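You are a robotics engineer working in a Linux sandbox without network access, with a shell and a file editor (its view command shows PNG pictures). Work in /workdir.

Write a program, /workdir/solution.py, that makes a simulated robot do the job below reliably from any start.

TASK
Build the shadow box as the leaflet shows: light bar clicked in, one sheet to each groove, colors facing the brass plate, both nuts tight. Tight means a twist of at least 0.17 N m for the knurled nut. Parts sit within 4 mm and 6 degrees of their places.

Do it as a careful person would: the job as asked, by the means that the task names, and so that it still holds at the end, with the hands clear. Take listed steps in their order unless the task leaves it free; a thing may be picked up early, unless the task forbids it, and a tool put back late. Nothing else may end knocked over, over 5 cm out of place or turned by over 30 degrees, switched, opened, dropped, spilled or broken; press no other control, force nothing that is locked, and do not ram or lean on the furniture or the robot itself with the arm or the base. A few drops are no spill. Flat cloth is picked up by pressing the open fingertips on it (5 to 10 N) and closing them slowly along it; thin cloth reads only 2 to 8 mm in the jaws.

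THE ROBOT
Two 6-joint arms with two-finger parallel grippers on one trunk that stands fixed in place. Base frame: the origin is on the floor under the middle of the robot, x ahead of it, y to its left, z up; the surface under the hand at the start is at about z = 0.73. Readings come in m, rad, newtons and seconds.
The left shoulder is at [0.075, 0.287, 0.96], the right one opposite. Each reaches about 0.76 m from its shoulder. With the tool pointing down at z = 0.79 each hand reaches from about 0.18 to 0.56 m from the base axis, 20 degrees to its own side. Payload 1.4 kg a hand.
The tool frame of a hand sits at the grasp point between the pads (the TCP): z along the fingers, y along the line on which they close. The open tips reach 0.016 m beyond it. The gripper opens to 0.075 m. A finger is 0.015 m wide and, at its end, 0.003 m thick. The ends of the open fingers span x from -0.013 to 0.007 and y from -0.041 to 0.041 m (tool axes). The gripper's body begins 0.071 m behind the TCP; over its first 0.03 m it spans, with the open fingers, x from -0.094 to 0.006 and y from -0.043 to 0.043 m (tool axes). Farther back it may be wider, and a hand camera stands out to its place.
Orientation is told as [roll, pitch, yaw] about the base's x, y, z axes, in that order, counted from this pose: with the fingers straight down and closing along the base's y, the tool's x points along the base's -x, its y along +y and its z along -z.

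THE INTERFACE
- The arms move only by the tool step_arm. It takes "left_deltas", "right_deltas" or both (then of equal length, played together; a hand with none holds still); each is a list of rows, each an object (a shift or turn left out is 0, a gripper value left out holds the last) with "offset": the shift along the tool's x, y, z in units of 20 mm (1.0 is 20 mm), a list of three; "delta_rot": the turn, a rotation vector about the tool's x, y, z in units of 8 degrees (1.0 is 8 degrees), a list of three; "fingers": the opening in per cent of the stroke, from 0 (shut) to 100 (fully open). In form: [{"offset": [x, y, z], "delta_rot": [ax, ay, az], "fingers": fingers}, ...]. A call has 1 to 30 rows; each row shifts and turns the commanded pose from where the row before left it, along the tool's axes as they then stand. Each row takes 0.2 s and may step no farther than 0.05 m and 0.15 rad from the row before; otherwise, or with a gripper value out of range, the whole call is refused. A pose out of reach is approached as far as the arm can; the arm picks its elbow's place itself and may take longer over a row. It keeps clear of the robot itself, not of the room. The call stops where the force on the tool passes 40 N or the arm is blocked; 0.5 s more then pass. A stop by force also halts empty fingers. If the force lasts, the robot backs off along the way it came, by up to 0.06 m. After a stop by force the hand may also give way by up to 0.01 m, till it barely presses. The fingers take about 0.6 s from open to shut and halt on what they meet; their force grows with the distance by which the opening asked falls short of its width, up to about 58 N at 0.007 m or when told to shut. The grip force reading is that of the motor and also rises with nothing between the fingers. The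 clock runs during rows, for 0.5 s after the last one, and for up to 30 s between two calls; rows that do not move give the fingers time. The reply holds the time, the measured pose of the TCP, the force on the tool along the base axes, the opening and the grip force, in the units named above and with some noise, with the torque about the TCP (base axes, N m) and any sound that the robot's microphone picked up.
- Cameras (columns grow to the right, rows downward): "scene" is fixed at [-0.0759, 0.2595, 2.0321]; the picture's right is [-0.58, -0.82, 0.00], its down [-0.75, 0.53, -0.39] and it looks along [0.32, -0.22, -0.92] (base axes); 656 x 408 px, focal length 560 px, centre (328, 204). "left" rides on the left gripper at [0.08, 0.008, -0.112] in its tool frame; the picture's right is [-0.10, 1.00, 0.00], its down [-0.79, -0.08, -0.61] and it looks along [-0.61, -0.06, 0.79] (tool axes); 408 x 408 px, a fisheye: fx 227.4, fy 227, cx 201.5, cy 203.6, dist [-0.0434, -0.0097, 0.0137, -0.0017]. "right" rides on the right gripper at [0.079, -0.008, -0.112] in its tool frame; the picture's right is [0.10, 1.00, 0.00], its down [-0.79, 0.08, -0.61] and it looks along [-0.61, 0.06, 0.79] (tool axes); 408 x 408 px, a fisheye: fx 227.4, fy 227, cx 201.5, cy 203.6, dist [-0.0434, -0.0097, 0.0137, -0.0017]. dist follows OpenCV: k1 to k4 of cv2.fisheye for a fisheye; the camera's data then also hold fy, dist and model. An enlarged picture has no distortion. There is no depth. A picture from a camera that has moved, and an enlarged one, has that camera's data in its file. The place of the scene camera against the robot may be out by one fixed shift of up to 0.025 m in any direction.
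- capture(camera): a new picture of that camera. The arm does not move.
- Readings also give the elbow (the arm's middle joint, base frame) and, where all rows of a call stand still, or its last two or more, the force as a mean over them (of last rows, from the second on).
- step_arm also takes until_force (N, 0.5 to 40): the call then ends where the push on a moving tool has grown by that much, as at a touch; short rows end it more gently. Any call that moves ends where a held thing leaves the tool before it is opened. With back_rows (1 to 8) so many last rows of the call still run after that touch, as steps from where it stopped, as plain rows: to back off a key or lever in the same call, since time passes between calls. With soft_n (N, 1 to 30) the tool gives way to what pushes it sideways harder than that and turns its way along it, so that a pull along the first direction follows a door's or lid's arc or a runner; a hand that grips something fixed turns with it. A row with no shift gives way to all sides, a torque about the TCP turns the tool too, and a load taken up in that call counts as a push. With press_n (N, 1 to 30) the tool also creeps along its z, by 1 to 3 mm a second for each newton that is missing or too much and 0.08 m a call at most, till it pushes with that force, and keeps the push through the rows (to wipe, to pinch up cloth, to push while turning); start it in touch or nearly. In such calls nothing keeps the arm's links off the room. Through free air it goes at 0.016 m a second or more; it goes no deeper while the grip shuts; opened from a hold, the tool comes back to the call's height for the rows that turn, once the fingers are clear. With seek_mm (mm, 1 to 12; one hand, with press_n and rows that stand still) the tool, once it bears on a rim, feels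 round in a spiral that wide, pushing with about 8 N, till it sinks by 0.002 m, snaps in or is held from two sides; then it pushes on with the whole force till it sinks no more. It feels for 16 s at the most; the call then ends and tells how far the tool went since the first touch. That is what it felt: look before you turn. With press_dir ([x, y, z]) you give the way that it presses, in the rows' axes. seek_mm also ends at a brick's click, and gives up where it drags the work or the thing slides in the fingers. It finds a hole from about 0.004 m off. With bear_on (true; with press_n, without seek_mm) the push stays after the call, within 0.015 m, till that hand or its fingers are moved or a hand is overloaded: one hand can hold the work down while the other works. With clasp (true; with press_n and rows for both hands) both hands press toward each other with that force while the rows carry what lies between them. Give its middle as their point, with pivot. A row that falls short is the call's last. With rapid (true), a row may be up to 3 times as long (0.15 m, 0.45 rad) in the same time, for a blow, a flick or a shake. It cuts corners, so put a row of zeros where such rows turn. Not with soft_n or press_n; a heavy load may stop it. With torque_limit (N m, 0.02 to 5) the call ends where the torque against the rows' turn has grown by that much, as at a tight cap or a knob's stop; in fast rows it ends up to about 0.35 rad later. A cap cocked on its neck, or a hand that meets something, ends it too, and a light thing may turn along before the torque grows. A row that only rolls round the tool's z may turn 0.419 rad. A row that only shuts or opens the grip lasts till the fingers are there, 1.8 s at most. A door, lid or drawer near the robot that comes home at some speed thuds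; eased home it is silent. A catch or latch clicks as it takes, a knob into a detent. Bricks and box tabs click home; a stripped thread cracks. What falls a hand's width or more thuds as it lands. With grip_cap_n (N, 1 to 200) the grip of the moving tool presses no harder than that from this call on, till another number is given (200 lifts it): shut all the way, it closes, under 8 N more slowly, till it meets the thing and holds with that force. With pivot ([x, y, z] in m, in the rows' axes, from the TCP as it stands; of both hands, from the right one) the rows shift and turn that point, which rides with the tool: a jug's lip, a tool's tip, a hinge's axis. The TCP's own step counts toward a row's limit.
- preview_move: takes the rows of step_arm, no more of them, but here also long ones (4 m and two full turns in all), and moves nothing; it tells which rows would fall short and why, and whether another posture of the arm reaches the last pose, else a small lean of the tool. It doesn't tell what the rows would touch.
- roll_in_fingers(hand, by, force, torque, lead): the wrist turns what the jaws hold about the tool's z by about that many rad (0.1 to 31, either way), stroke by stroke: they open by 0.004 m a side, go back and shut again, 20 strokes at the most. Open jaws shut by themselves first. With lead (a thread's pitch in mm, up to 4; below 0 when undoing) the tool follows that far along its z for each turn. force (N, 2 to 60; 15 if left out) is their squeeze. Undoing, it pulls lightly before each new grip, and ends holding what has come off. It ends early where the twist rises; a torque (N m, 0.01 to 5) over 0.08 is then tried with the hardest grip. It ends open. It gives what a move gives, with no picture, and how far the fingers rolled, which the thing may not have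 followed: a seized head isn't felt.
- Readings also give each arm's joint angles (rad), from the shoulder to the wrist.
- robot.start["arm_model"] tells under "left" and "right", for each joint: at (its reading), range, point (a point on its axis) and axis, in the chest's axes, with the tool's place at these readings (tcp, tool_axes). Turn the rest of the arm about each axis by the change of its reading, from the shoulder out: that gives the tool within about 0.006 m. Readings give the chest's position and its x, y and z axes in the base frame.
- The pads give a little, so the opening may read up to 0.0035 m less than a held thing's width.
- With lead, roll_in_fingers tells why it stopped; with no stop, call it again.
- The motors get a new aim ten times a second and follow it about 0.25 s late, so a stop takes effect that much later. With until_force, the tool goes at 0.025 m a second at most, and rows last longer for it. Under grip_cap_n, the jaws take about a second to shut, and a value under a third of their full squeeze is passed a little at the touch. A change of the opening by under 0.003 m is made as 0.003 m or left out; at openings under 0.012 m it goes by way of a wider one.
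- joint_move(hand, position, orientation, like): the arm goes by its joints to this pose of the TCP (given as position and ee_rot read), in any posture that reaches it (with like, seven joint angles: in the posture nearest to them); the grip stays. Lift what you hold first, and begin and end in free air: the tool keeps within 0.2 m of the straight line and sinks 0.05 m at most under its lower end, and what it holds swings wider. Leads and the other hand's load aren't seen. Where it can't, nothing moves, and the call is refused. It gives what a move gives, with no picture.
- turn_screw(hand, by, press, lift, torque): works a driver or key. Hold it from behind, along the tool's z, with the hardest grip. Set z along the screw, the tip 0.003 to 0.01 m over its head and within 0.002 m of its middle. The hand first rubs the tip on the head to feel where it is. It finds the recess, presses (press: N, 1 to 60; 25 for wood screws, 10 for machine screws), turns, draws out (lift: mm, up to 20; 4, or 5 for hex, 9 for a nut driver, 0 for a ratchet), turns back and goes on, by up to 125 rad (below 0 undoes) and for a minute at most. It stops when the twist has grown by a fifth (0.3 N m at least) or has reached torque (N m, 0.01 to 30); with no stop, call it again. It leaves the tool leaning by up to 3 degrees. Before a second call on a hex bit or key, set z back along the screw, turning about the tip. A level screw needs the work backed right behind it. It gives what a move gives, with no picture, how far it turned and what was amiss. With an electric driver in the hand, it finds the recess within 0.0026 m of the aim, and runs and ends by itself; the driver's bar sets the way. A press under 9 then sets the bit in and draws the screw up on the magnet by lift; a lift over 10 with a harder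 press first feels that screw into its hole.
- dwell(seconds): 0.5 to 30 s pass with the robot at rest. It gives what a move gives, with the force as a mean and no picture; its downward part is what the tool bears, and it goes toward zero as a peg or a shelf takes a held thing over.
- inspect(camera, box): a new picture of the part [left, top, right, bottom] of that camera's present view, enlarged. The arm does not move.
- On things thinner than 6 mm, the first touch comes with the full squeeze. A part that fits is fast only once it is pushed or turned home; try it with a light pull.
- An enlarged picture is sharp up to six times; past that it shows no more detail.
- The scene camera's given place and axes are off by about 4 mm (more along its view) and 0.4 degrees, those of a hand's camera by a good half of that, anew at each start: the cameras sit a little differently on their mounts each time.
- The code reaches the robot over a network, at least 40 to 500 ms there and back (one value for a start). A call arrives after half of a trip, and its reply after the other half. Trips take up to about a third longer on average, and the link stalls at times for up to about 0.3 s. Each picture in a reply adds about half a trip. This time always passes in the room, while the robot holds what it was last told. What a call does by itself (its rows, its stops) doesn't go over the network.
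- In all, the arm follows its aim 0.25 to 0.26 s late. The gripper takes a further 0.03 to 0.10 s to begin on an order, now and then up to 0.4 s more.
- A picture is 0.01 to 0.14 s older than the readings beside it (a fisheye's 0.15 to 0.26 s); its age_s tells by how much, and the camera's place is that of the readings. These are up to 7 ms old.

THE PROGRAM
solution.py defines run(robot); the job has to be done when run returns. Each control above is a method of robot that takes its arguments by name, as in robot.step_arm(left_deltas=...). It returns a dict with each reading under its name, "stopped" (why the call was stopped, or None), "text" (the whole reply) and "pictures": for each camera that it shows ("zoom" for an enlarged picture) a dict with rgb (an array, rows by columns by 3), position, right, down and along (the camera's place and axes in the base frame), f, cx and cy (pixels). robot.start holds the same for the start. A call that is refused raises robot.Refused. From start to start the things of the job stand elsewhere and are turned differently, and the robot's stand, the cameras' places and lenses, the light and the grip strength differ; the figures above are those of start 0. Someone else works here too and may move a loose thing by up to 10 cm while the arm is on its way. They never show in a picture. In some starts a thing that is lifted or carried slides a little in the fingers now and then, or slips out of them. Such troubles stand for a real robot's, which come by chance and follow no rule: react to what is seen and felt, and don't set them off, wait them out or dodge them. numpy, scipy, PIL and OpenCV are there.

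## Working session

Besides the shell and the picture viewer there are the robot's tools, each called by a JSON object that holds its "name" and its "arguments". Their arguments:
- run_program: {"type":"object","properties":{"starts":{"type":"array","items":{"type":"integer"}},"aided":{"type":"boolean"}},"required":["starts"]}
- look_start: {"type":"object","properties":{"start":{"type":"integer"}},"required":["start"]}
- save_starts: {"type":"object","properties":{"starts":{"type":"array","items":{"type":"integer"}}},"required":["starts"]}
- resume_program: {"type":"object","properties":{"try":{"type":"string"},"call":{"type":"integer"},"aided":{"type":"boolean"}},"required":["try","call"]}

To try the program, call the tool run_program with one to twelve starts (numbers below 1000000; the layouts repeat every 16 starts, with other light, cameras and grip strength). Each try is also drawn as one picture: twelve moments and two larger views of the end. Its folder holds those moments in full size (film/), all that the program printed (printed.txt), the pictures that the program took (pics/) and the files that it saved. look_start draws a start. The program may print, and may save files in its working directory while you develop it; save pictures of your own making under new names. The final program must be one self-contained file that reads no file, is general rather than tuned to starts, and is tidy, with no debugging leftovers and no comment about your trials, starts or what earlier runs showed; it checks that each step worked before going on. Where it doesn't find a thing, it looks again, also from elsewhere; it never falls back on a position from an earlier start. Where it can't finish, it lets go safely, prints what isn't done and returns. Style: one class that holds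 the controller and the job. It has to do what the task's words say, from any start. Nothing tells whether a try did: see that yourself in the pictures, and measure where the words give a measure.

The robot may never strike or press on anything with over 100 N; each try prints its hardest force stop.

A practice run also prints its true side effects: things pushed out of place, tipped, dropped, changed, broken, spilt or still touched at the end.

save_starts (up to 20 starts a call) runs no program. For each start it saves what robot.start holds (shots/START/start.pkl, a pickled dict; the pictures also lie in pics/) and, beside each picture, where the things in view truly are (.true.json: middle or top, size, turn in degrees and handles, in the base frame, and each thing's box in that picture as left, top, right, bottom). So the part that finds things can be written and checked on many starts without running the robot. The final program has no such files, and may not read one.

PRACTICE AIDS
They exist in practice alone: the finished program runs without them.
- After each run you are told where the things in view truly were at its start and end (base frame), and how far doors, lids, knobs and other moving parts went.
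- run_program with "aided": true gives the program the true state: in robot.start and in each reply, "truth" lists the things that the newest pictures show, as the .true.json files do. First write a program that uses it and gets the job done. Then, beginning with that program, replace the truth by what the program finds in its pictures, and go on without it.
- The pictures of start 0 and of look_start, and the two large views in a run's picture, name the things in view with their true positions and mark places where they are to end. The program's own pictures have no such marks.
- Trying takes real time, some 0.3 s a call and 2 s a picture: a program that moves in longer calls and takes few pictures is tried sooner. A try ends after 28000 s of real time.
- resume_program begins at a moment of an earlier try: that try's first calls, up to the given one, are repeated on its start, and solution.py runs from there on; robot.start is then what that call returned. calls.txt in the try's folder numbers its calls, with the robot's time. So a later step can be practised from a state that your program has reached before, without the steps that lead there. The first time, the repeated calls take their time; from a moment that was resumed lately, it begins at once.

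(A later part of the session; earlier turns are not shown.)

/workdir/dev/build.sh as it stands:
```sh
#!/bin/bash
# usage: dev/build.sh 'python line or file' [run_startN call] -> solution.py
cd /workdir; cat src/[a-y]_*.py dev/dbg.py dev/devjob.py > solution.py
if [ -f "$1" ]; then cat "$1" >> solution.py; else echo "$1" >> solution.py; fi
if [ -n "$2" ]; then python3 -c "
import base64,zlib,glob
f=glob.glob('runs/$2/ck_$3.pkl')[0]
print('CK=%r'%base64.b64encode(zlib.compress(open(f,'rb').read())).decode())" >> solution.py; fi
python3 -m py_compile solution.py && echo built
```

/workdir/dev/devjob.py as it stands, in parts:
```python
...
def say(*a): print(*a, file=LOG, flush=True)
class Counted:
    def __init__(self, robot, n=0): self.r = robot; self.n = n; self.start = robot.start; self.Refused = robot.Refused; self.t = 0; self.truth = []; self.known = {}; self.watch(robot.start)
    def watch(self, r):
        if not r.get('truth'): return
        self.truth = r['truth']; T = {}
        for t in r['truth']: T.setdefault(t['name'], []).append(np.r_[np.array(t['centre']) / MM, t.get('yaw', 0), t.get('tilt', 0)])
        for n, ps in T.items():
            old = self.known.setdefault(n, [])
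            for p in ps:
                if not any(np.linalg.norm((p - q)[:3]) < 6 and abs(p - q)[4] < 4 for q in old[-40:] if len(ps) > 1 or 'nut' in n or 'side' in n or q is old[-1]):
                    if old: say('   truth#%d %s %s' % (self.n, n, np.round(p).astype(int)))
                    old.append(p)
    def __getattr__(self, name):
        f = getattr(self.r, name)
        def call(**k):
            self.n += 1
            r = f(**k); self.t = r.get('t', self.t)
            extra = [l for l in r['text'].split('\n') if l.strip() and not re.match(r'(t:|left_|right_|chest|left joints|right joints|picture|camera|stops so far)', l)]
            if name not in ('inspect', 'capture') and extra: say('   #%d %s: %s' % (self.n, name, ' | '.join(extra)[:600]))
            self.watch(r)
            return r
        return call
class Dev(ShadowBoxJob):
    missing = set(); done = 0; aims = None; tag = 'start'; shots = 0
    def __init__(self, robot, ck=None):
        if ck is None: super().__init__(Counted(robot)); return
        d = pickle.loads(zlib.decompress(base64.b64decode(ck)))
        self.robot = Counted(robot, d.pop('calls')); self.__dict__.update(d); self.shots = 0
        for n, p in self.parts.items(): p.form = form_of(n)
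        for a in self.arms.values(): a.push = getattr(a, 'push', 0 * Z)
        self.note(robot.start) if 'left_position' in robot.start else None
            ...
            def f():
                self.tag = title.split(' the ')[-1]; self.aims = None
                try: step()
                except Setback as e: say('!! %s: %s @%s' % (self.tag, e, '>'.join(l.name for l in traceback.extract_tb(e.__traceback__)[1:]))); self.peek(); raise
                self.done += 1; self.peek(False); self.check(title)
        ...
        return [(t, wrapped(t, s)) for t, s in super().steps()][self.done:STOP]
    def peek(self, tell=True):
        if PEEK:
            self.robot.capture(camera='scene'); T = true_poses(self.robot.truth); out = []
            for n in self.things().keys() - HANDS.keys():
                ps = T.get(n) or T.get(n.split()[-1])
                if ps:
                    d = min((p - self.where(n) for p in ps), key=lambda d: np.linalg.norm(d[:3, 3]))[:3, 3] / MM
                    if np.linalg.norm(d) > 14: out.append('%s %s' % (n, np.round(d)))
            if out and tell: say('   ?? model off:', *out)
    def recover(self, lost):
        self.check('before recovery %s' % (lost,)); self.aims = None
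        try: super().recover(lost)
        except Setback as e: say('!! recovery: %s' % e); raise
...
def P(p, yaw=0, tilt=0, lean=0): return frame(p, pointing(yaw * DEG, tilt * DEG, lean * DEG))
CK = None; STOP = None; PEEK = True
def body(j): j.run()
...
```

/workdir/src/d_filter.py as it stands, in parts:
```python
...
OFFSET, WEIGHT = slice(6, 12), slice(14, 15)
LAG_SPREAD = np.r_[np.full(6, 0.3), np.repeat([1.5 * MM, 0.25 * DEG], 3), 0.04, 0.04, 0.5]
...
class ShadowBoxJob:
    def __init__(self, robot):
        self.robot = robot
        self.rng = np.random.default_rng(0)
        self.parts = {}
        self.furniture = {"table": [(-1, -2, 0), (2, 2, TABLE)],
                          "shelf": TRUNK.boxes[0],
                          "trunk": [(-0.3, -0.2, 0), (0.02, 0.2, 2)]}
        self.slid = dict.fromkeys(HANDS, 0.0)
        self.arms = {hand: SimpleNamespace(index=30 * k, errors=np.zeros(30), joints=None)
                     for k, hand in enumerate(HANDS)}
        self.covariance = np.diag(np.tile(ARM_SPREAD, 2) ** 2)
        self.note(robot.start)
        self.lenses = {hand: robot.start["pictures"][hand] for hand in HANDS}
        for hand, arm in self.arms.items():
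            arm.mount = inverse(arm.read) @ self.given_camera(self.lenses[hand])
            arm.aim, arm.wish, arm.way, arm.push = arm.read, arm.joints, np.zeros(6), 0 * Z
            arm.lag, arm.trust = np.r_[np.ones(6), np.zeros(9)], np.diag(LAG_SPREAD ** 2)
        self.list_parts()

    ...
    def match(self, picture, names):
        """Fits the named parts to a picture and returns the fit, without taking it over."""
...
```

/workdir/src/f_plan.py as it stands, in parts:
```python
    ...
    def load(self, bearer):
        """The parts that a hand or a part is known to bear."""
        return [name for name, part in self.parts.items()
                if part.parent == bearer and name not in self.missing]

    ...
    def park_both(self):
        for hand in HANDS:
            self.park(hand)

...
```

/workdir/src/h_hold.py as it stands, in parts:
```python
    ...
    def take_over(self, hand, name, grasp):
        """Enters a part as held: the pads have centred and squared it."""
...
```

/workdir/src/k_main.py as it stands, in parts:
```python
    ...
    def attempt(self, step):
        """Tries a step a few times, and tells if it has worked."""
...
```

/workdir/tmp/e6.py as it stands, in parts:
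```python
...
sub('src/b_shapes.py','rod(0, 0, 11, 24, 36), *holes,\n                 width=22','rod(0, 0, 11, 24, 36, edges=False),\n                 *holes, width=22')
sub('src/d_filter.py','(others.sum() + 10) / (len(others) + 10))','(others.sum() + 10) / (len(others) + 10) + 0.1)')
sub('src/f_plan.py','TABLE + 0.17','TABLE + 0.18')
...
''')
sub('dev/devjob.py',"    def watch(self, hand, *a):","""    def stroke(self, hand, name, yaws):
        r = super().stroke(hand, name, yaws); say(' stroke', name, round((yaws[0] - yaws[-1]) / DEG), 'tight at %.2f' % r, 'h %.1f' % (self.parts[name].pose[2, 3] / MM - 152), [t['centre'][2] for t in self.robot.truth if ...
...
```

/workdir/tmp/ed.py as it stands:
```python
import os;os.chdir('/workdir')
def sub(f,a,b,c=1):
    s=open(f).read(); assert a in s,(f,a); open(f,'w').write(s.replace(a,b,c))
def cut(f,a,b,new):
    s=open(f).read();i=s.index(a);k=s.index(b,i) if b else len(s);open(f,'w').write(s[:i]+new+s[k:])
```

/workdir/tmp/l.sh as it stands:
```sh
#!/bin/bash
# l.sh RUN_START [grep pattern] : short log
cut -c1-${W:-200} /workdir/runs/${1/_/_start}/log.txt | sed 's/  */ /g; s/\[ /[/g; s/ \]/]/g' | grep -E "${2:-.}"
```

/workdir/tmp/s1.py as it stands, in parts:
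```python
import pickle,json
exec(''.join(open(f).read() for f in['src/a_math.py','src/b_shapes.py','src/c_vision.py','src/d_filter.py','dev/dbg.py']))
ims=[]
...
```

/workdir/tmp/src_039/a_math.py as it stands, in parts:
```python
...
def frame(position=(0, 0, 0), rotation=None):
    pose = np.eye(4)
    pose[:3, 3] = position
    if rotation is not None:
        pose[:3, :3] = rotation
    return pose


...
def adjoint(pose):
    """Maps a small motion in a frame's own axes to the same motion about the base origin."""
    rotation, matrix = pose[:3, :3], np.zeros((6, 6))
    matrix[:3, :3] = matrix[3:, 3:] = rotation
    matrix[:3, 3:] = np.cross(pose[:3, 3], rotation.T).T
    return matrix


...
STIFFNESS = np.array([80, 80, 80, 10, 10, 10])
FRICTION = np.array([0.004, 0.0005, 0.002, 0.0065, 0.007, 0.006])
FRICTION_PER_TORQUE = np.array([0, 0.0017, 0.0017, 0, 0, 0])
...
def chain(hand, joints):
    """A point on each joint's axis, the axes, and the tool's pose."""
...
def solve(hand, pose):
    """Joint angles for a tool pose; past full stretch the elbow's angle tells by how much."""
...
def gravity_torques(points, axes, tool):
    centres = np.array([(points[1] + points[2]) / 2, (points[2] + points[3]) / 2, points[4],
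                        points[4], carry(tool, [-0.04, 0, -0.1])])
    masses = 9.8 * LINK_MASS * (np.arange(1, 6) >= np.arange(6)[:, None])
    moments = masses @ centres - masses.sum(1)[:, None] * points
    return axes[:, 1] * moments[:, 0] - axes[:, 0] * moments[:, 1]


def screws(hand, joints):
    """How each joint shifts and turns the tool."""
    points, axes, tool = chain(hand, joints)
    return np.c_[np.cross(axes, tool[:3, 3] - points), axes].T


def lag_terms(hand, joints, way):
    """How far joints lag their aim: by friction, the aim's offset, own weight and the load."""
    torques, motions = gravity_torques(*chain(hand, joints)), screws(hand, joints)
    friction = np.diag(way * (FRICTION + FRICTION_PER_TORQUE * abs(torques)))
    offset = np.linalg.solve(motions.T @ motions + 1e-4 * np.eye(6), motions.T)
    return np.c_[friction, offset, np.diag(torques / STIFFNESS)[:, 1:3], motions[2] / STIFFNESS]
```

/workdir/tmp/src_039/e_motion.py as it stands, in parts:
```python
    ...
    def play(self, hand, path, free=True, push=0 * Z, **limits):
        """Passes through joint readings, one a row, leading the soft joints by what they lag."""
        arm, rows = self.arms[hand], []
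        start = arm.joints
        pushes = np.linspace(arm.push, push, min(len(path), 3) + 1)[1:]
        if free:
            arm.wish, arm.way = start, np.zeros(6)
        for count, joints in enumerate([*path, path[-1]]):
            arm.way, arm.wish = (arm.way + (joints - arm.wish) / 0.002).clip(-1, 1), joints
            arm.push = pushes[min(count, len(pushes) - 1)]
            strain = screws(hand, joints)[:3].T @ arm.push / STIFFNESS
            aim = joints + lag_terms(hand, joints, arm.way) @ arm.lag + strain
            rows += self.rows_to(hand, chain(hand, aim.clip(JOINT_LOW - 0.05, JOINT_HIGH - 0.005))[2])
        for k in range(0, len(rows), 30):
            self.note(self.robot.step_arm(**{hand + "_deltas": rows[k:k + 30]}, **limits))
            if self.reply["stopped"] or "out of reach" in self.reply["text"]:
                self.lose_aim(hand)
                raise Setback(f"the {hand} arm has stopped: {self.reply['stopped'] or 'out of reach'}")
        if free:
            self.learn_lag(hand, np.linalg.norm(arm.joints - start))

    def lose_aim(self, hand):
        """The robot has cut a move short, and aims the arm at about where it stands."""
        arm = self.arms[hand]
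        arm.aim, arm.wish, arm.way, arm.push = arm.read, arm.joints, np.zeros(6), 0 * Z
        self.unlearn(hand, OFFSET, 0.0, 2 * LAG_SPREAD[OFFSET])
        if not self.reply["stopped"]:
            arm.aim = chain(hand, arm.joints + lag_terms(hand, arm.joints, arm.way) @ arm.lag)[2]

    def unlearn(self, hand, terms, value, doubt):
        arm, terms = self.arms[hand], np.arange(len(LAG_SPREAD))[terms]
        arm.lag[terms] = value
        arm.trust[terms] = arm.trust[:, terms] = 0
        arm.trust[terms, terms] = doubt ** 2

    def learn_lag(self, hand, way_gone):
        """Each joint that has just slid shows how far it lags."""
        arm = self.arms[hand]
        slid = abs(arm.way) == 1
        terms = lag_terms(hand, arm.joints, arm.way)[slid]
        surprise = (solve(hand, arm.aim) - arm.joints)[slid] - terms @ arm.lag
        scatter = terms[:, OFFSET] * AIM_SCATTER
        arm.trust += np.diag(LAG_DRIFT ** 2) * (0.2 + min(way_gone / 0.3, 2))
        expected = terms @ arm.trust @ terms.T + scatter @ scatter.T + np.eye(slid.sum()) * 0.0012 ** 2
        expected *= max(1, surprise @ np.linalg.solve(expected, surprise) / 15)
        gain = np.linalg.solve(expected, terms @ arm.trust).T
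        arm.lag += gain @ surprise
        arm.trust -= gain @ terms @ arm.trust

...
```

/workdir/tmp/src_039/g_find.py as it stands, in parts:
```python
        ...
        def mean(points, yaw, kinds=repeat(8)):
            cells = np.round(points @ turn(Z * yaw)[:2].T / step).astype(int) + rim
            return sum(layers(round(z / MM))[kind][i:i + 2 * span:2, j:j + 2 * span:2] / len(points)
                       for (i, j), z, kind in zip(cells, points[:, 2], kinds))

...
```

```bash
cd /workdir && cp -r src tmp/src_041 && cat > tmp/e1.py <<'E'
exec(open('/workdir/tmp/ed.py').read())
cut('src/a_math.py','def lag_terms(',None,'''def lag_terms(hand, joints, way, anchor):
    """How far joints lag their aim: by friction, the aim's offset, own weight and the load."""
    points, axes, tool = chain(hand, joints)
    torques, motions = gravity_torques(points, axes, tool), screws(hand, joints)
    friction = np.diag(way * (FRICTION + FRICTION_PER_TORQUE * abs(torques)))
    offset = np.linalg.solve(motions.T @ motions + 1e-4 * np.eye(6), motions.T)
    return np.c_[friction, offset @ adjoint(frame(anchor - tool[:3, 3])),
                 np.diag(torques / STIFFNESS)[:, 1:3], motions[2] / STIFFNESS]

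''')
sub('src/e_motion.py','aim = joints + lag_terms(hand, joints, arm.way) @ arm.lag + strain','aim = joints + lag_terms(hand, joints, arm.way, arm.anchor) @ arm.lag + strain')
cut('src/e_motion.py','    def lose_aim','    def unlearn','''    def lose_aim(self, hand):
        """The robot has cut a move short, and aims the arm at about where it stands."""
        arm = self.arms[hand]
        self.stand(arm)
        self.unlearn(hand, OFFSET, 0.0, LAG_SPREAD[OFFSET] * np.repeat([2, 4], 3))
        if not self.reply["stopped"]:
            lag = lag_terms(hand, arm.joints, arm.way, arm.anchor) @ arm.lag
            arm.aim = chain(hand, arm.joints + lag)[2]

    @staticmethod
    def stand(arm):
        arm.aim, arm.anchor, arm.wish = arm.read, arm.read[:3, 3], arm.joints
        arm.way, arm.push = np.zeros(6), np.zeros(3)

''')
sub('src/e_motion.py','''        slid = abs(arm.way) == 1
        terms = lag_terms(hand, arm.joints, arm.way)[slid]
        surprise = (solve(hand, arm.aim) - arm.joints)[slid] - terms @ arm.lag
''','''        moved = np.eye(len(arm.lag))
        moved[OFFSET, OFFSET] = adjoint(frame(arm.anchor - arm.read[:3, 3]))
        arm.lag, arm.trust, arm.anchor = moved @ arm.lag, moved @ arm.trust @ moved.T, arm.read[:3, 3]
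        slid = abs(arm.way) == 1
        terms = lag_terms(hand, arm.joints, arm.way, arm.anchor)[slid]
        surprise = (solve(hand, arm.aim) - arm.joints)[slid] - terms @ arm.lag
''')
sub('src/d_filter.py','''            arm.aim, arm.wish, arm.way, arm.push = arm.read, arm.joints, np.zeros(6), 0 * Z
''','''            self.stand(arm)
''')
sub('dev/devjob.py',"a.push = getattr(a, 'push', 0 * Z)","a.push = getattr(a, 'push', 0 * Z); a.anchor = getattr(a, 'anchor', a.read[:3, 3])")
E
python3 tmp/e1.py; tail -5 src/a_math.py; head -3 src/b_shapes.py; cat > tmp/lg.py <<'E'
import re,sys,numpy as np
for s in sys.argv[1:]:
    A={0:[],1:[]};late=0
    for l in open('/workdir/runs/%s/log.txt'%s.replace('_','_start')):
        if 'torque grew' in l: late=1
        m=re.match(r' move#\d+ (\w+) rows (\d+) at \[.*?\] lag \[(.*?)\] F \[(.*?)\]',l)
        if m and int(m[2])>=12 and abs(np.array(m[4].split(),float)).max()<5: A[late].append(np.array(m[3].split(),float))
    print(s,*['n%d rms %s max %.1f'%(len(a),np.round(np.sqrt(np.mean(np.square(a),0)),2),abs(np.array(a)[:,:3]).max()) for a in A.values() if a])
E
python3 tmp/lg.py 041_44 041_42 041_43 041_33
```

```text
    friction = np.diag(way * (FRICTION + FRICTION_PER_TORQUE * abs(torques)))
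    offset = np.linalg.solve(motions.T @ motions + 1e-4 * np.eye(6), motions.T)
    return np.c_[friction, offset @ adjoint(frame(anchor - tool[:3, 3])),
                 np.diag(torques / STIFFNESS)[:, 1:3], motions[2] / STIFFNESS]



# ---------------------------------------------------------------- shapes (millimetres)
041_44 n119 rms [1.21 1.12 0.99 0.24 0.22 0.25] max 3.8 n20 rms [3.28 2.23 1.22 0.33 0.21 0.44] max 7.8
041_42 n121 rms [1.51 1.32 1.57 0.26 0.32 0.26] max 6.8 n10 rms [2.49 1.4  0.99 0.38 0.17 0.46] max 6.5
041_43 n121 rms [1.1  1.08 1.19 0.25 0.26 0.29] max 6.7 n12 rms [2.38 1.42 0.96 0.28 0.27 0.3 ] max 4.3
041_33 n117 rms [1.27 1.23 1.37 0.24 0.2  0.34] max 5.6 n9 rms [2.8  1.67 1.26 0.15 0.29 0.43] max 6.7
```

```bash
cd /workdir && cat > tmp/e1.py <<'E'
exec(open('/workdir/tmp/ed.py').read())
sub('dev/devjob.py','''            self.n += 1
            r = f(**k);''','''            self.n += 1
            key = self.fuse and self.fuse[0] + '_deltas'
            if name == 'step_arm' and key in k and 'offset' in k[key][0]:
                rows = k[key]
                if self.fuse[1] < len(rows):
                    i, w = self.fuse[1:]; self.fuse = None; rows = rows[:i + 3][:28]; rows[min(i, len(rows) - 1)]['fingers'] = w
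                    r = f(**{key: rows + [{}, {}]}); self.n += 1; r = f(**{key: [{'fingers': 0}]}); self.t = r['t']; say('   #%d DROPPED' % self.n)
                    return dict(r, text='out of reach')
                self.fuse[1] -= len(rows)
            r = f(**k);''')
sub('dev/devjob.py','class Counted:\n','class Counted:\n    fuse = None\n')
sub('dev/devjob.py','''    def peek(self''','''    def take_over(self, hand, name, *a):
        super().take_over(hand, name, *a)
        if DROPS.get(name): k = DROPS[name].pop(0); self.robot.fuse = k and [hand, k, (self.arms[hand].gap + .006) / .075 * 100]
    def peek(self''')
sub('dev/devjob.py','CK = None; STOP = None;','CK = None; STOP = None; DROPS = {};')
E
python3 tmp/e1.py; cat > dev/e20.py <<'E'
def body(j):
    steps = dict(j.steps()); rng = np.random.default_rng(int(abs(j.robot.start['left_position'][0]) * 1e6))
    for t in ['find the parts', 'turn the plinth', 'tell the sheets apart']: assert j.attempt(steps[t])
    for t, name, lo, hi in [('start the right nut', 'right nut', 9, 16), ('start the left nut', 'left nut', 9, 16), ('put on the lid', 'lid', 8, 16), ('click in the light bar', 'light bar', 8, 16), ('slide in the back board', 'back board', 8, 20), ('set in the right side', 'right side', 7, 15), ('set in the left side', 'left side', 7, 15), ('slide in the moon', 'moon', 8, 20), ('slide in the squirrel', 'squirrel', 8, 20)]:
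        k = int(rng.integers(lo, hi)); DROPS[name] = [k]; j.robot.capture(camera='scene'); old = j.robot.truth
        try: steps[t]()
        except Setback as e: pass
        try:
            j.recover(()); j.missing.add(name); j.parts[name].parent = None; j.park_both()
        except Setback as e: say('PROBE', e)
        j.robot.capture(camera='scene')
        say('PROBE', name, k, [(n['name'], np.round(np.array(n['centre']) * 1000).astype(int).tolist(), n['yaw'], n['tilt']) for n in j.robot.truth if not any(o['name'] == n['name'] and np.linalg.norm(np.subtract(o['centre'], n['centre'])) < .006 and abs(o['tilt'] - n['tilt']) < 4 for o in old)])
    j.robot.inspect(camera='scene', box=[200, 60, 560, 380])
E
dev/build.sh dev/e20.py
```

```text
built
```

{"name": "run_program", "arguments": {"starts": [1,2,4,8], "aided": true}}

```text
start 1: the program ran to its end; ended at 527 s after 328 calls; force stops 0; side effects: none; picture: runs/042_start1/film.png
truly, at the start (base frame, m): shadow box plinth middle [0.403, -0.03, 0.813], turned 25.0 degrees; grooved side middle [0.332, 0.209, 0.801], turned -87.0 degrees; grooved side middle [0.482, 0.217, 0.801], turned -87.0 degrees; rabbit paper-cut middle [0.402, 0.346, 0.791], turned -87.0 degrees; cat paper-cut middle [0.526, 0.353, 0.791], turned -87.0 degrees; squirrel paper-cut middle [0.278, 0.339, 0.791], turned -87.0 degrees; fir paper-cut middle [0.464, 0.349, 0.791], turned -87.0 degrees; moon paper-cut middle [0.339, 0.343, 0.791], turned -87.0 degrees; front pane middle [0.487, -0.3, 0.791], turned -90.0 degrees; back board middle [0.537, -0.3, 0.791], turned -90.0 degrees; shadow box lid middle [0.327, -0.3, 0.753], turned -90.0 degrees; light bar middle [0.434, -0.3, 0.744], turned -90.0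 degrees; knurled nut middle [0.473, -0.186, 0.742], turned -141.0 degrees; knurled nut middle [0.434, -0.401, 0.742], turned 90.0 degrees; woodwork tray middle [0.41, -0.3, 0.742], turned -90.0 degrees; paper-cut tray middle [0.402, 0.308, 0.742], turned -87.0 degrees
truly, at the end (base frame, m): shadow box plinth middle [0.28, 0.004, 0.813], turned -89.0 degrees; grooved side middle [0.368, 0.101, 0.755], turned -179.0 degrees; grooved side middle [0.486, 0.217, 0.801], turned -87.0 degrees; rabbit paper-cut middle [0.402, 0.346, 0.791], turned -87.0 degrees; cat paper-cut middle [0.526, 0.353, 0.791], turned -87.0 degrees; squirrel paper-cut middle [0.308, 0.341, 0.799], turned -87.0 degrees; fir paper-cut middle [0.464, 0.349, 0.791], turned -87.0 degrees; moon paper-cut middle [0.34, 0.342, 0.791], turned -87.0 degrees; front pane middle [0.486, -0.3, 0.791], turned -90.0 degrees; back board middle [0.511, -0.3, 0.802], turned -90.0 degrees; shadow box lid middle [0.323, -0.3, 0.753], turned -90.0 degrees; light bar middle [0.431, -0.299, 0.744], turned -90.0 degrees; knurled nut middle [0.468, -0.188, 0.747], turned -180.0 degrees; knurled nut middle [0.432, -0.395, 0.742], turned 92.0 degrees; paper-cut tray middle [0.402, 0.308, 0.742], turned -87.0 degrees; woodwork tray middle [0.41, -0.3, 0.742], turned -90.0 degrees
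Setback: the fingers have missed the plinth.

start 2: the program ran to its end; ended at 501 s after 277 calls; force stops 0; side effects: none; picture: runs/042_start2/film.png
truly, at the start (base frame, m): shadow box plinth middle [0.332, -0.071, 0.813], turned -37.0 degrees; grooved side middle [0.285, 0.145, 0.801], turned -90.0 degrees; grooved side middle [0.435, 0.145, 0.801], turned -90.0 degrees; rabbit paper-cut middle [0.362, 0.278, 0.791], turned -90.0 degrees; cat paper-cut middle [0.486, 0.278, 0.791], turned -90.0 degrees; squirrel paper-cut middle [0.238, 0.278, 0.791], turned -90.0 degrees; fir paper-cut middle [0.424, 0.278, 0.791], turned -90.0 degrees; moon paper-cut middle [0.299, 0.278, 0.791], turned -90.0 degrees; front pane middle [0.431, -0.354, 0.791], turned -89.0 degrees; back board middle [0.481, -0.353, 0.791], turned -89.0 degrees; shadow box lid middle [0.272, -0.356, 0.753], turned -89.0 degrees; light bar middle [0.379, -0.355, 0.744], turned -89.0 degrees; knurled nut middle [0.44, -0.239, 0.742], turned 106.0 degrees; knurled nut middle [0.373, -0.256, 0.742], turned -40.0 degrees; woodwork tray middle [0.355, -0.355, 0.742], turned -89.0 degrees; paper-cut tray middle [0.36, 0.24, 0.742], turned -90.0 degrees
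truly, at the end (base frame, m): shadow box plinth middle [0.287, -0.035, 0.813], turned -92.0 degrees; grooved side middle [0.319, 0.122, 0.801], turned -91.0 degrees; grooved side middle [0.426, 0.057, 0.744], turned 90.0 degrees; rabbit paper-cut middle [0.363, 0.278, 0.791], turned -90.0 degrees; cat paper-cut middle [0.486, 0.278, 0.791], turned -90.0 degrees; squirrel paper-cut middle [0.244, 0.281, 0.754], turned -86.0 degrees; fir paper-cut middle [0.424, 0.278, 0.791], turned -90.0 degrees; moon paper-cut middle [0.331, 0.279, 0.798], turned -90.0 degrees; front pane middle [0.43, -0.354, 0.791], turned -89.0 degrees; back board middle [0.456, -0.353, 0.802], turned -89.0 degrees; shadow box lid middle [0.292, -0.338, 0.757], turned -89.0 degrees; light bar middle [0.381, -0.361, 0.744], turned -89.0 degrees; knurled nut middle [0.444, -0.192, 0.737], turned -133.0 degrees; knurled nut middle [0.344, -0.189, 0.737], turned -48.0 degrees; woodwork tray middle [0.355, -0.355, 0.742], turned -89.0 degrees; paper-cut tray middle [0.36, 0.24, 0.742], turned -90.0 degrees

start 4: the program ran to its end; ended at 531 s after 310 calls; force stops 0; side effects: none; picture: runs/042_start4/film.png
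truly, at the start (base frame, m): shadow box plinth middle [0.405, 0.001, 0.813], turned 42.0 degrees; grooved side middle [0.385, 0.195, 0.801], turned -90.0 degrees; grooved side middle [0.535, 0.195, 0.801], turned -90.0 degrees; rabbit paper-cut middle [0.462, 0.328, 0.791], turned -90.0 degrees; cat paper-cut middle [0.586, 0.328, 0.791], turned -90.0 degrees; squirrel paper-cut middle [0.338, 0.328, 0.791], turned -90.0 degrees; fir paper-cut middle [0.524, 0.328, 0.791], turned -90.0 degrees; moon paper-cut middle [0.399, 0.328, 0.791], turned -90.0 degrees; front pane middle [0.536, -0.3, 0.791], turned -90.0 degrees; back board middle [0.586, -0.3, 0.791], turned -90.0 degrees; shadow box lid middle [0.377, -0.3, 0.753], turned -90.0 degrees; light bar middle [0.484, -0.3, 0.744], turned -90.0 degrees; knurled nut middle [0.499, -0.186, 0.742], turned -105.0 degrees; knurled nut middle [0.484, -0.401, 0.742], turned 90.0 degrees; paper-cut tray middle [0.46, 0.29, 0.742], turned -90.0 degrees; woodwork tray middle [0.46, -0.3, 0.742], turned -90.0 degrees
truly, at the end (base frame, m): shadow box plinth middle [0.327, -0.002, 0.813], turned -90.0 degrees; grooved side middle [0.37, 0.23, 0.805], turned -91.0 degrees; grooved side middle [0.48, 0.196, 0.801], turned -92.0 degrees; rabbit paper-cut middle [0.415, 0.338, 0.791], turned -92.0 degrees; cat paper-cut middle [0.539, 0.327, 0.791], turned -92.0 degrees; squirrel paper-cut middle [0.291, 0.334, 0.791], turned -92.0 degrees; fir paper-cut middle [0.477, 0.329, 0.791], turned -92.0 degrees; moon paper-cut middle [0.353, 0.339, 0.791], turned -92.0 degrees; front pane middle [0.462, -0.298, 0.791], turned -90.0 degrees; back board middle [0.487, -0.292, 0.802], turned -90.0 degrees; shadow box lid middle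 [0.301, -0.297, 0.753], turned -90.0 degrees; light bar middle [0.397, -0.299, 0.739], turned -89.0 degrees; knurled nut middle [0.413, -0.151, 0.737], turned -108.0 degrees; knurled nut middle [0.429, -0.401, 0.742], turned -45.0 degrees; paper-cut tray middle [0.411, 0.292, 0.742], turned -92.0 degrees; woodwork tray middle [0.386, -0.298, 0.742], turned -90.0 degrees
Setback: the fingers have missed the paper tray.

start 8: the program ran to its end; ended at 479 s after 312 calls; force stops 0; side effects: none; picture: runs/042_start8/film.png
truly, at the start (base frame, m): shadow box plinth middle [0.328, -0.025, 0.813], turned 76.0 degrees; grooved side middle [0.28, 0.162, 0.801], turned -89.0 degrees; grooved side middle [0.43, 0.164, 0.801], turned -89.0 degrees; rabbit paper-cut middle [0.355, 0.296, 0.791], turned -89.0 degrees; cat paper-cut middle [0.479, 0.298, 0.791], turned -89.0 degrees; squirrel paper-cut middle [0.231, 0.294, 0.791], turned -89.0 degrees; fir paper-cut middle [0.417, 0.297, 0.791], turned -89.0 degrees; moon paper-cut middle [0.292, 0.295, 0.791], turned -89.0 degrees; front pane middle [0.439, -0.35, 0.791], turned -90.0 degrees; back board middle [0.489, -0.35, 0.791], turned -90.0 degrees; shadow box lid middle [0.277, -0.35, 0.753], turned -90.0 degrees; light bar middle [0.384, -0.35, 0.744], turned -90.0 degrees; knurled nut middle [0.384, -0.249, 0.742], turned 90.0 degrees; knurled nut middle [0.455, -0.456, 0.742], turned 55.0 degrees; woodwork tray middle [0.36, -0.35, 0.742], turned -90.0 degrees; paper-cut tray middle [0.353, 0.258, 0.742], turned -89.0 degrees
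truly, at the end (base frame, m): shadow box plinth middle [0.294, -0.024, 0.813], turned -91.0 degrees; grooved side middle [0.286, 0.22, 0.761], turned -89.0 degrees; grooved side middle [0.432, 0.164, 0.801], turned -89.0 degrees; rabbit paper-cut middle [0.355, 0.296, 0.791], turned -89.0 degrees; cat paper-cut middle [0.479, 0.298, 0.791], turned -89.0 degrees; squirrel paper-cut middle [0.265, 0.295, 0.77], turned -95.0 degrees; fir paper-cut middle [0.417, 0.297, 0.791], turned -89.0 degrees; moon paper-cut middle [0.33, 0.509, 0.731], turned -69.0 degrees; front pane middle [0.439, -0.35, 0.791], turned -90.0 degrees; back board middle [0.552, -0.35, 0.739], turned -90.0 degrees; shadow box lid middle [0.32, -0.321, 0.757], turned -88.0 degrees; light bar middle [0.4, -0.35, 0.739], turned -90.0 degrees; knurled nut middle [0.362, -0.191, 0.737], turned 83.0 degrees; knurled nut middle [0.455, -0.456, 0.742], turned 55.0 degrees; woodwork tray middle [0.36, -0.35, 0.742], turned -90.0 degrees; paper-cut tray middle [0.353, 0.258, 0.742], turned -89.0 degrees
Setback: the fingers have missed the plinth.
```

```bash
cd /workdir; for s in 1 2 4 8; do echo "-- $s"; W=200 tmp/l.sh 042_$s 'PROBE|ERROR' | sed 's/PROBE //; s/ paper-cut//; s/\.0\b//g'; done; for s in 1 4 8; do echo "-- $s"; tmp/l.sh 042_$s '.' | grep -B7 -m1 'have missed' | grep -E 'move|see|grip' | cut -c1-120; done; python3 tmp/lg.py 042_1 042_2 042_4 042_8
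```

```text
-- 1
right nut 14 [('knurled nut', [432, -395, 742], 92, 0)]
left nut 11 [('knurled nut', [468, -188, 747], -180, 90)]
lid 8 []
light bar 9 []
back board 12 [('back board', [511, -300, 802], -90, 30)]
right side 11 []
left side 14 [('grooved side', [368, 101, 755], -179, 87)]
moon 13 []
squirrel 14 [('squirrel', [308, 341, 799], -87, 36)]
-- 2
right nut 15 [('knurled nut', [344, -189, 737], -48, 0)]
left nut 11 [('knurled nut', [444, -192, 737], -133, 180)]
lid 13 [('shadow box lid', [292, -338, 757], -89, 2)]
light bar 11 [('light bar', [382, -361, 744], -89, 0)]
back board 9 [('back board', [456, -353, 802], -89, 30)]
right side 12 [('grooved side', [426, 57, 744], 90, 96)]
left side 14 [('grooved side', [319, 122, 801], -91, 0)]
moon 8 [('moon', [331, 279, 798], -90, 37)]
squirrel 9 [('squirrel', [244, 281, 754], -86, 84)]
-- 4
right nut 15 [('knurled nut', [429, -401, 742], -45, 180), ('paper-cut tray', [411, 292, 742], -92, 0)]
left nut 12 [('knurled nut', [413, -151, 737], -108, 0)]
lid 12 []
light bar 10 [('light bar', [397, -299, 739], -89, 90)]
back board 12 [('back board', [487, -292, 802], -90, 30)]
right side 7 []
left side 12 [('grooved side', [370, 230, 805], -91, 31), ('rabbit', [415, 338, 791], -92, 3), ('moon paper-cut', [353, 339, 791], -92, 3)]
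moon 18 []
squirrel 14 []
-- 8
right nut 14 [('knurled nut', [362, -191, 737], 83, 0)]
left nut 10 []
lid 15 [('shadow box lid', [320, -321, 757], -88, 2), ('light bar', [400, -350, 739], -90, 90)]
light bar 15 []
back board 8 [('back board', [552, -350, 739], -90, 98)]
right side 7 []
left side 14 [('grooved side', [287, 194, 804], -89, 32), ('moon', [291, 306, 791], -89, 0)]
moon 18 [('grooved side', [286, 220, 761], -89, 87), ('moon', [330, 509, 731], -69, 90)]
squirrel 15 [('squirrel', [265, 295, 770], -95, 88)]
-- 1
 move#107 right rows 31 at [368 5 804] lag [1.5 1.5 1.2 0.2 -0.1 -0.] F [-1.2 -1.9 0.6] Tz -0.01 gap 28.4
 see[73] right q0.86 n233 s1.2 plinth [-2.8 3. -0.9] [0.04 0.11 -0.1] 
 move#109 right rows 6 at [363 5 790] lag [-0. -0.2 1.1 0.1 -0. 0.] F [0.2 0.2 0.5] Tz 0.02 gap 28.4
 see[74] right q0.86 n369 s0.5 plinth [-0.4 0.1 -0.2] [-0.03 -0. 0.03] 
 move#111 right rows 7 at [363 5 769] lag [0.5 0.3 1.6 0.2 -0.1 -0.] F [-0.4 -0.9 0.7] Tz 0.04 gap 28.4
 grip right 0.0 -> 0.0 (40 N)
 grip right 28.0 -> 27.8 (0 N)
-- 4
 see[48] left q0.74/0.78 n370 s0.9 paper tray [-3.8 -1.1 -0.5] [0.23 -0.27 -0.13] 
 move#104 left rows 6 at [321 386 775] lag [1. -2.3 1.7 -0.5 -0.3 -0.] F [-0.9 -0.6 3.1] Tz 0.00 gap 9.6
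 see[49] left q0.85 n346 s1.2 paper tray [-0. -0.8 -0.4] [0.03 -0.03 0.32] 
 move#106 left rows 8 at [332 382 772] lag [13.4 -4.5 21. -2.8 -3.4 -0.3] F [-6. -0.8 21.] Tz 0.15 gap 9.6
 grip left 0.0 -> 0.0 (41 N)
 grip left 9.3 -> 9.9 (0 N)
-- 8
 move#113 right rows 35 at [382 -20 802] lag [-0.8 0. -1.1 -0.1 0.2 0.2] F [0.2 -0.8 1.5] Tz 0.00 gap 27.8
 see[45] right q0.87 n239 s0.5 plinth [-1.9 -0.6 -0.2] [0.02 0.01 0.35] 
 move#115 right rows 6 at [380 -19 789] lag [-0.9 -0.8 0.1 -0.1 -0.1 -0.] F [0.5 0.9 1.8] Tz 0.04 gap 27.8
 see[46] right q0.87 n372 s0.4 plinth [-0.2 -0.1 -0.1] [0.03 0. -0.09] 
 move#117 right rows 7 at [378 -21 773] lag [-2.5 -2.3 5.7 -0.5 0.6 -0.] F [-2.4 -1.2 5.3] Tz -0.01 gap 27.7
 grip right 0.0 -> 0.0 (41 N)
 grip right 28.0 -> 27.8 (0 N)
042_1 n45 rms [1.21 1.32 1.61 0.29 0.32 0.25] max 5.7
042_2 n44 rms [1.22 1.4  1.51 0.3  0.29 0.22] max 5.3
042_4 n44 rms [1.53 1.45 1.61 0.27 0.38 0.21] max 5.0
042_8 n47 rms [1.23 1.21 1.17 0.34 0.24 0.23] max 4.4
```

```bash
cd /workdir && for s in 1 8; do echo "-- $s"; tmp/l.sh 042_$s '.' | grep -B26 -A9 -m1 'have missed' | cut -c1-120; done
```

```text
-- 1
 grip right 0.0 -> 0.0 (44 N)
 move#56 right rows 20 at [390 -330 1001] lag [-0. 0. 1.1 0. -0. -0.3] F [-1.9 -0.2 -1.4] Tz -0.05 gap 0.0
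 pick[35] right wood tray at [412. -302. 730.] -91 0.78 ev 151/62
 grip right 0.0 -> 0.0 (45 N)
 move#60 right rows 3 at [412 -332 1001] lag [0.6 -0.4 0.9 0.1 -0.4 -0.1] F [-2. -0.6 -1.] Tz -0.02 gap 0.0
 pick[45] right lid at [328. -305. 735.] -91 0.15 0.58 0.38 0.46 0.11 0.09 0.08 0.07 0.60 ev 56/57
 grip right 0.0 -> 0.0 (44 N)
 pick[54] right light bar at [436. -321. 735.] -91 0.42 0.00 0.25 0.00 0.07 0.00 0.00 0.62 0.00 0.00 0.24 0.00 0.00 0.00
 grip right 0.0 -> 0.0 (44 N)
 pick[66] right right nut at [433. -408. 735.] 64 0.08 0.75 ev 28/28
 grip right 0.0 -> 0.0 (45 N)
 pick[69] right left nut at [478. -193. 735.] 128 0.08 0.66 0.17 0.00 ev 26/26
 move#100 right rows 20 at [210 -440 1020] lag [-0.4 -0.5 0.4 0. 0.1 0.1] F [1.8 -1. 1.1] Tz 0.04 gap 0.0
 grip right 75.0 -> 75.0 (0 N)
 move#102 right rows 24 at [404 -112 807] lag [-3. -1.2 -3.1 -0.1 0.5 0.2] F [0.5 -0.3 0.1] Tz -0.03 gap 75.0
 watch right True 98
 front[72] plinth 23.0 182/0.88 137/0.81
== find the parts: checkpoint 104 t=121 cpu=15
 grip right 28.0 -> 28.4 (0 N)
 move#107 right rows 31 at [368 5 804] lag [1.5 1.5 1.2 0.2 -0.1 -0.] F [-1.2 -1.9 0.6] Tz -0.01 gap 28.4
 see[73] right q0.86 n233 s1.2 plinth [-2.8 3. -0.9] [0.04 0.11 -0.1] 
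 move#109 right rows 6 at [363 5 790] lag [-0. -0.2 1.1 0.1 -0. 0.] F [0.2 0.2 0.5] Tz 0.02 gap 28.4
 see[74] right q0.86 n369 s0.5 plinth [-0.4 0.1 -0.2] [-0.03 -0. 0.03] 
 move#111 right rows 7 at [363 5 769] lag [0.5 0.3 1.6 0.2 -0.1 -0.] F [-0.4 -0.9 0.7] Tz 0.04 gap 28.4
 grip right 0.0 -> 0.0 (40 N)
 grip right 28.0 -> 27.8 (0 N)
!! plinth: the fingers have missed the plinth @face_plinth>drag>take_hold
 ?? model off: light bar [-2. 21. 0.] front pane [-54. 4. 0.] back board [46. 3. 0.] fir [120. 8. 0.] squirrel [-128. -4
== before recovery ('plinth',): checkpoint 114 t=141 cpu=17
 move#115 left rows 1 at [208 441 1018] lag [0.1 0. 0. -0.1 -0.1 -0.] F [0. 0.5 0.3] Tz 0.04 gap 0.0
 move#116 right rows 1 at [362 11 771] lag [-0.4 1. 0.8 0.1 0. 0.1] F [-0.6 -0.9 0.1] Tz -0.01 gap 28.0
 move#117 right rows 5 at [362 12 780] lag [-0.2 0.3 -0.3 -0.1 0.2 -0.] F [0. -0.1 -0.4] Tz 0.00 gap 28.0
 grip right 0.0 -> 0.0 (45 N)
 move#119 right rows 17 at [363 12 932] lag [-0.1 -0.8 -0.9 0.1 -0.2 0.1] F [-2.9 -1.7 -1.6] Tz -0.01 gap 0.0
 move#120 right rows 15 at [402 -62 963] lag [0.4 1.7 2.7 0.2 -0.4 -0.1] F [2.5 1.5 0.1] Tz -0.02 gap 0.0
 pick[76] right plinth at [407. -35. 730.] 24 0.80 ev 145/112
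-- 8
 move#93 right rows 6 at [317 13 788] lag [-0.6 -0.2 -1.2 -0.2 -0.1 0.1] F [-1.1 -0.7 0.7] Tz -0.02 gap 27.8
 see[43] right q0.91 n388 s1.6 plinth [-1. 0.8 -0.4] [0.05 -0.03 0.22] 
 move#95 right rows 7 at [316 15 768] lag [0.2 0.2 1. 0.2 -0.1 -0.] F [0.8 1.2 3.5] Tz 0.00 gap 27.8
 grip right 0.0 -> 21.8 (53 N)
 move#97 right rows 3 at [318 13 769] lag [2.5 1.5 0.7 0.6 -0.5 0.] F [2.3 3.1 -1.4] Tz 0.15 gap 21.8
 move#98 right rows 3 at [319 13 768] lag [1.5 2.3 0.3 0.8 -0.6 1.8] F [-2. -0.7 1.3] Tz 0.33 gap 21.8
 move#99 right rows 3 at [324 14 769] lag [-0.1 3.7 0.7 0.8 -0.3 2.] F [-1.3 -0.9 -0.1] Tz 0.31 gap 21.8
 move#100 right rows 3 at [329 15 769] lag [-0.7 5. 1. 1. -0.4 2.6] F [2. 1.6 1.4] Tz 0.35 gap 21.8
 move#101 right rows 3 at [335 14 769] lag [-0.8 5. 1.4 1.1 -0.4 2.3] F [0.8 1.9 0.9] Tz 0.34 gap 21.8
 move#102 right rows 3 at [339 13 769] lag [-1.7 4.5 1.4 1.2 -0.1 2.7] F [0.6 1.9 0.6] Tz 0.35 gap 21.8
 move#103 right rows 3 at [345 11 769] lag [-1.1 3.6 2. 0.8 -0.3 2.] F [1.6 2.4 -1.3] Tz 0.29 gap 21.8
 move#104 right rows 3 at [351 10 769] lag [0.2 3.5 1.5 0.6 -0.5 1.3] F [2.6 2.6 -1.6] Tz 0.25 gap 21.8
 move#105 right rows 3 at [355 9 769] lag [0.9 4.2 1.5 0.6 -0.7 1.8] F [1.3 0.7 -0.6] Tz 0.22 gap 21.8
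 move#106 right rows 3 at [355 9 769] lag [1.9 4.4 1.7 0.8 -0.8 1.6] F [1.6 2.4 -1.8] Tz 0.26 gap 21.8
 move#107 right rows 1 at [355 9 769] lag [-0.1 0.3 -0.3 0. 0. 0.2] F [0.2 0.3 -1.1] Tz 0.08 gap 21.8
 grip right 28.0 -> 27.8 (0 N)
 move#109 right rows 7 at [356 9 805] lag [0.7 -0.1 0.2 0.2 -0.4 -0.] F [-1. -0.1 -0.1] Tz -0.02 gap 27.8
 see[44] right q0.88 n269 s0.6 plinth [-0. 0.7 0.4] [-0.01 -0.01 0.93] 
 grip right 28.0 -> 27.8 (0 N)
 move#113 right rows 35 at [382 -20 802] lag [-0.8 0. -1.1 -0.1 0.2 0.2] F [0.2 -0.8 1.5] Tz 0.00 gap 27.8
 see[45] right q0.87 n239 s0.5 plinth [-1.9 -0.6 -0.2] [0.02 0.01 0.35] 
 move#115 right rows 6 at [380 -19 789] lag [-0.9 -0.8 0.1 -0.1 -0.1 -0.] F [0.5 0.9 1.8] Tz 0.04 gap 27.8
 see[46] right q0.87 n372 s0.4 plinth [-0.2 -0.1 -0.1] [0.03 0. -0.09] 
 move#117 right rows 7 at [378 -21 773] lag [-2.5 -2.3 5.7 -0.5 0.6 -0.] F [-2.4 -1.2 5.3] Tz -0.01 gap 27.7
 grip right 0.0 -> 0.0 (41 N)
 grip right 28.0 -> 27.8 (0 N)
!! plinth: the fingers have missed the plinth @face_plinth>drag>take_hold
 ?? model off: front pane [-40. -4. 0.] back board [60. -4. 0.] rabbit [-113. -10. 0.] moon [71. -3. 0.] fir [134. -3. 0
== before recovery ('plinth',): checkpoint 120 t=165 cpu=15
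 move#121 left rows 1 at [208 440 1018] lag [-0.3 0.2 0.1 -0. 0. -0.] F [2.2 1.1 1.] Tz 0.02 gap 0.0
 move#122 right rows 1 at [389 -11 776] lag [1.7 0.8 2.4 0. -0.2 -0.1] F [-0.6 -1.9 -0.4] Tz 0.02 gap 28.0
 grip right 0.0 -> 0.0 (40 N)
 move#124 right rows 17 at [390 -10 927] lag [1.2 1. 0.9 0.1 -0.2 0.1] F [-0.3 -0.6 -0.8] Tz -0.04 gap 0.0
 move#125 right rows 11 at [330 -68 961] lag [-0.2 0.6 0.6 0.2 -0.2 0.1] F [1.6 1.8 1.] Tz 0.03 gap 0.0
 pick[48] right plinth at [331. -40. 730.] -47 0.86 ev 127/103
 grip right 75.0 -> 74.9 (0 N)
```

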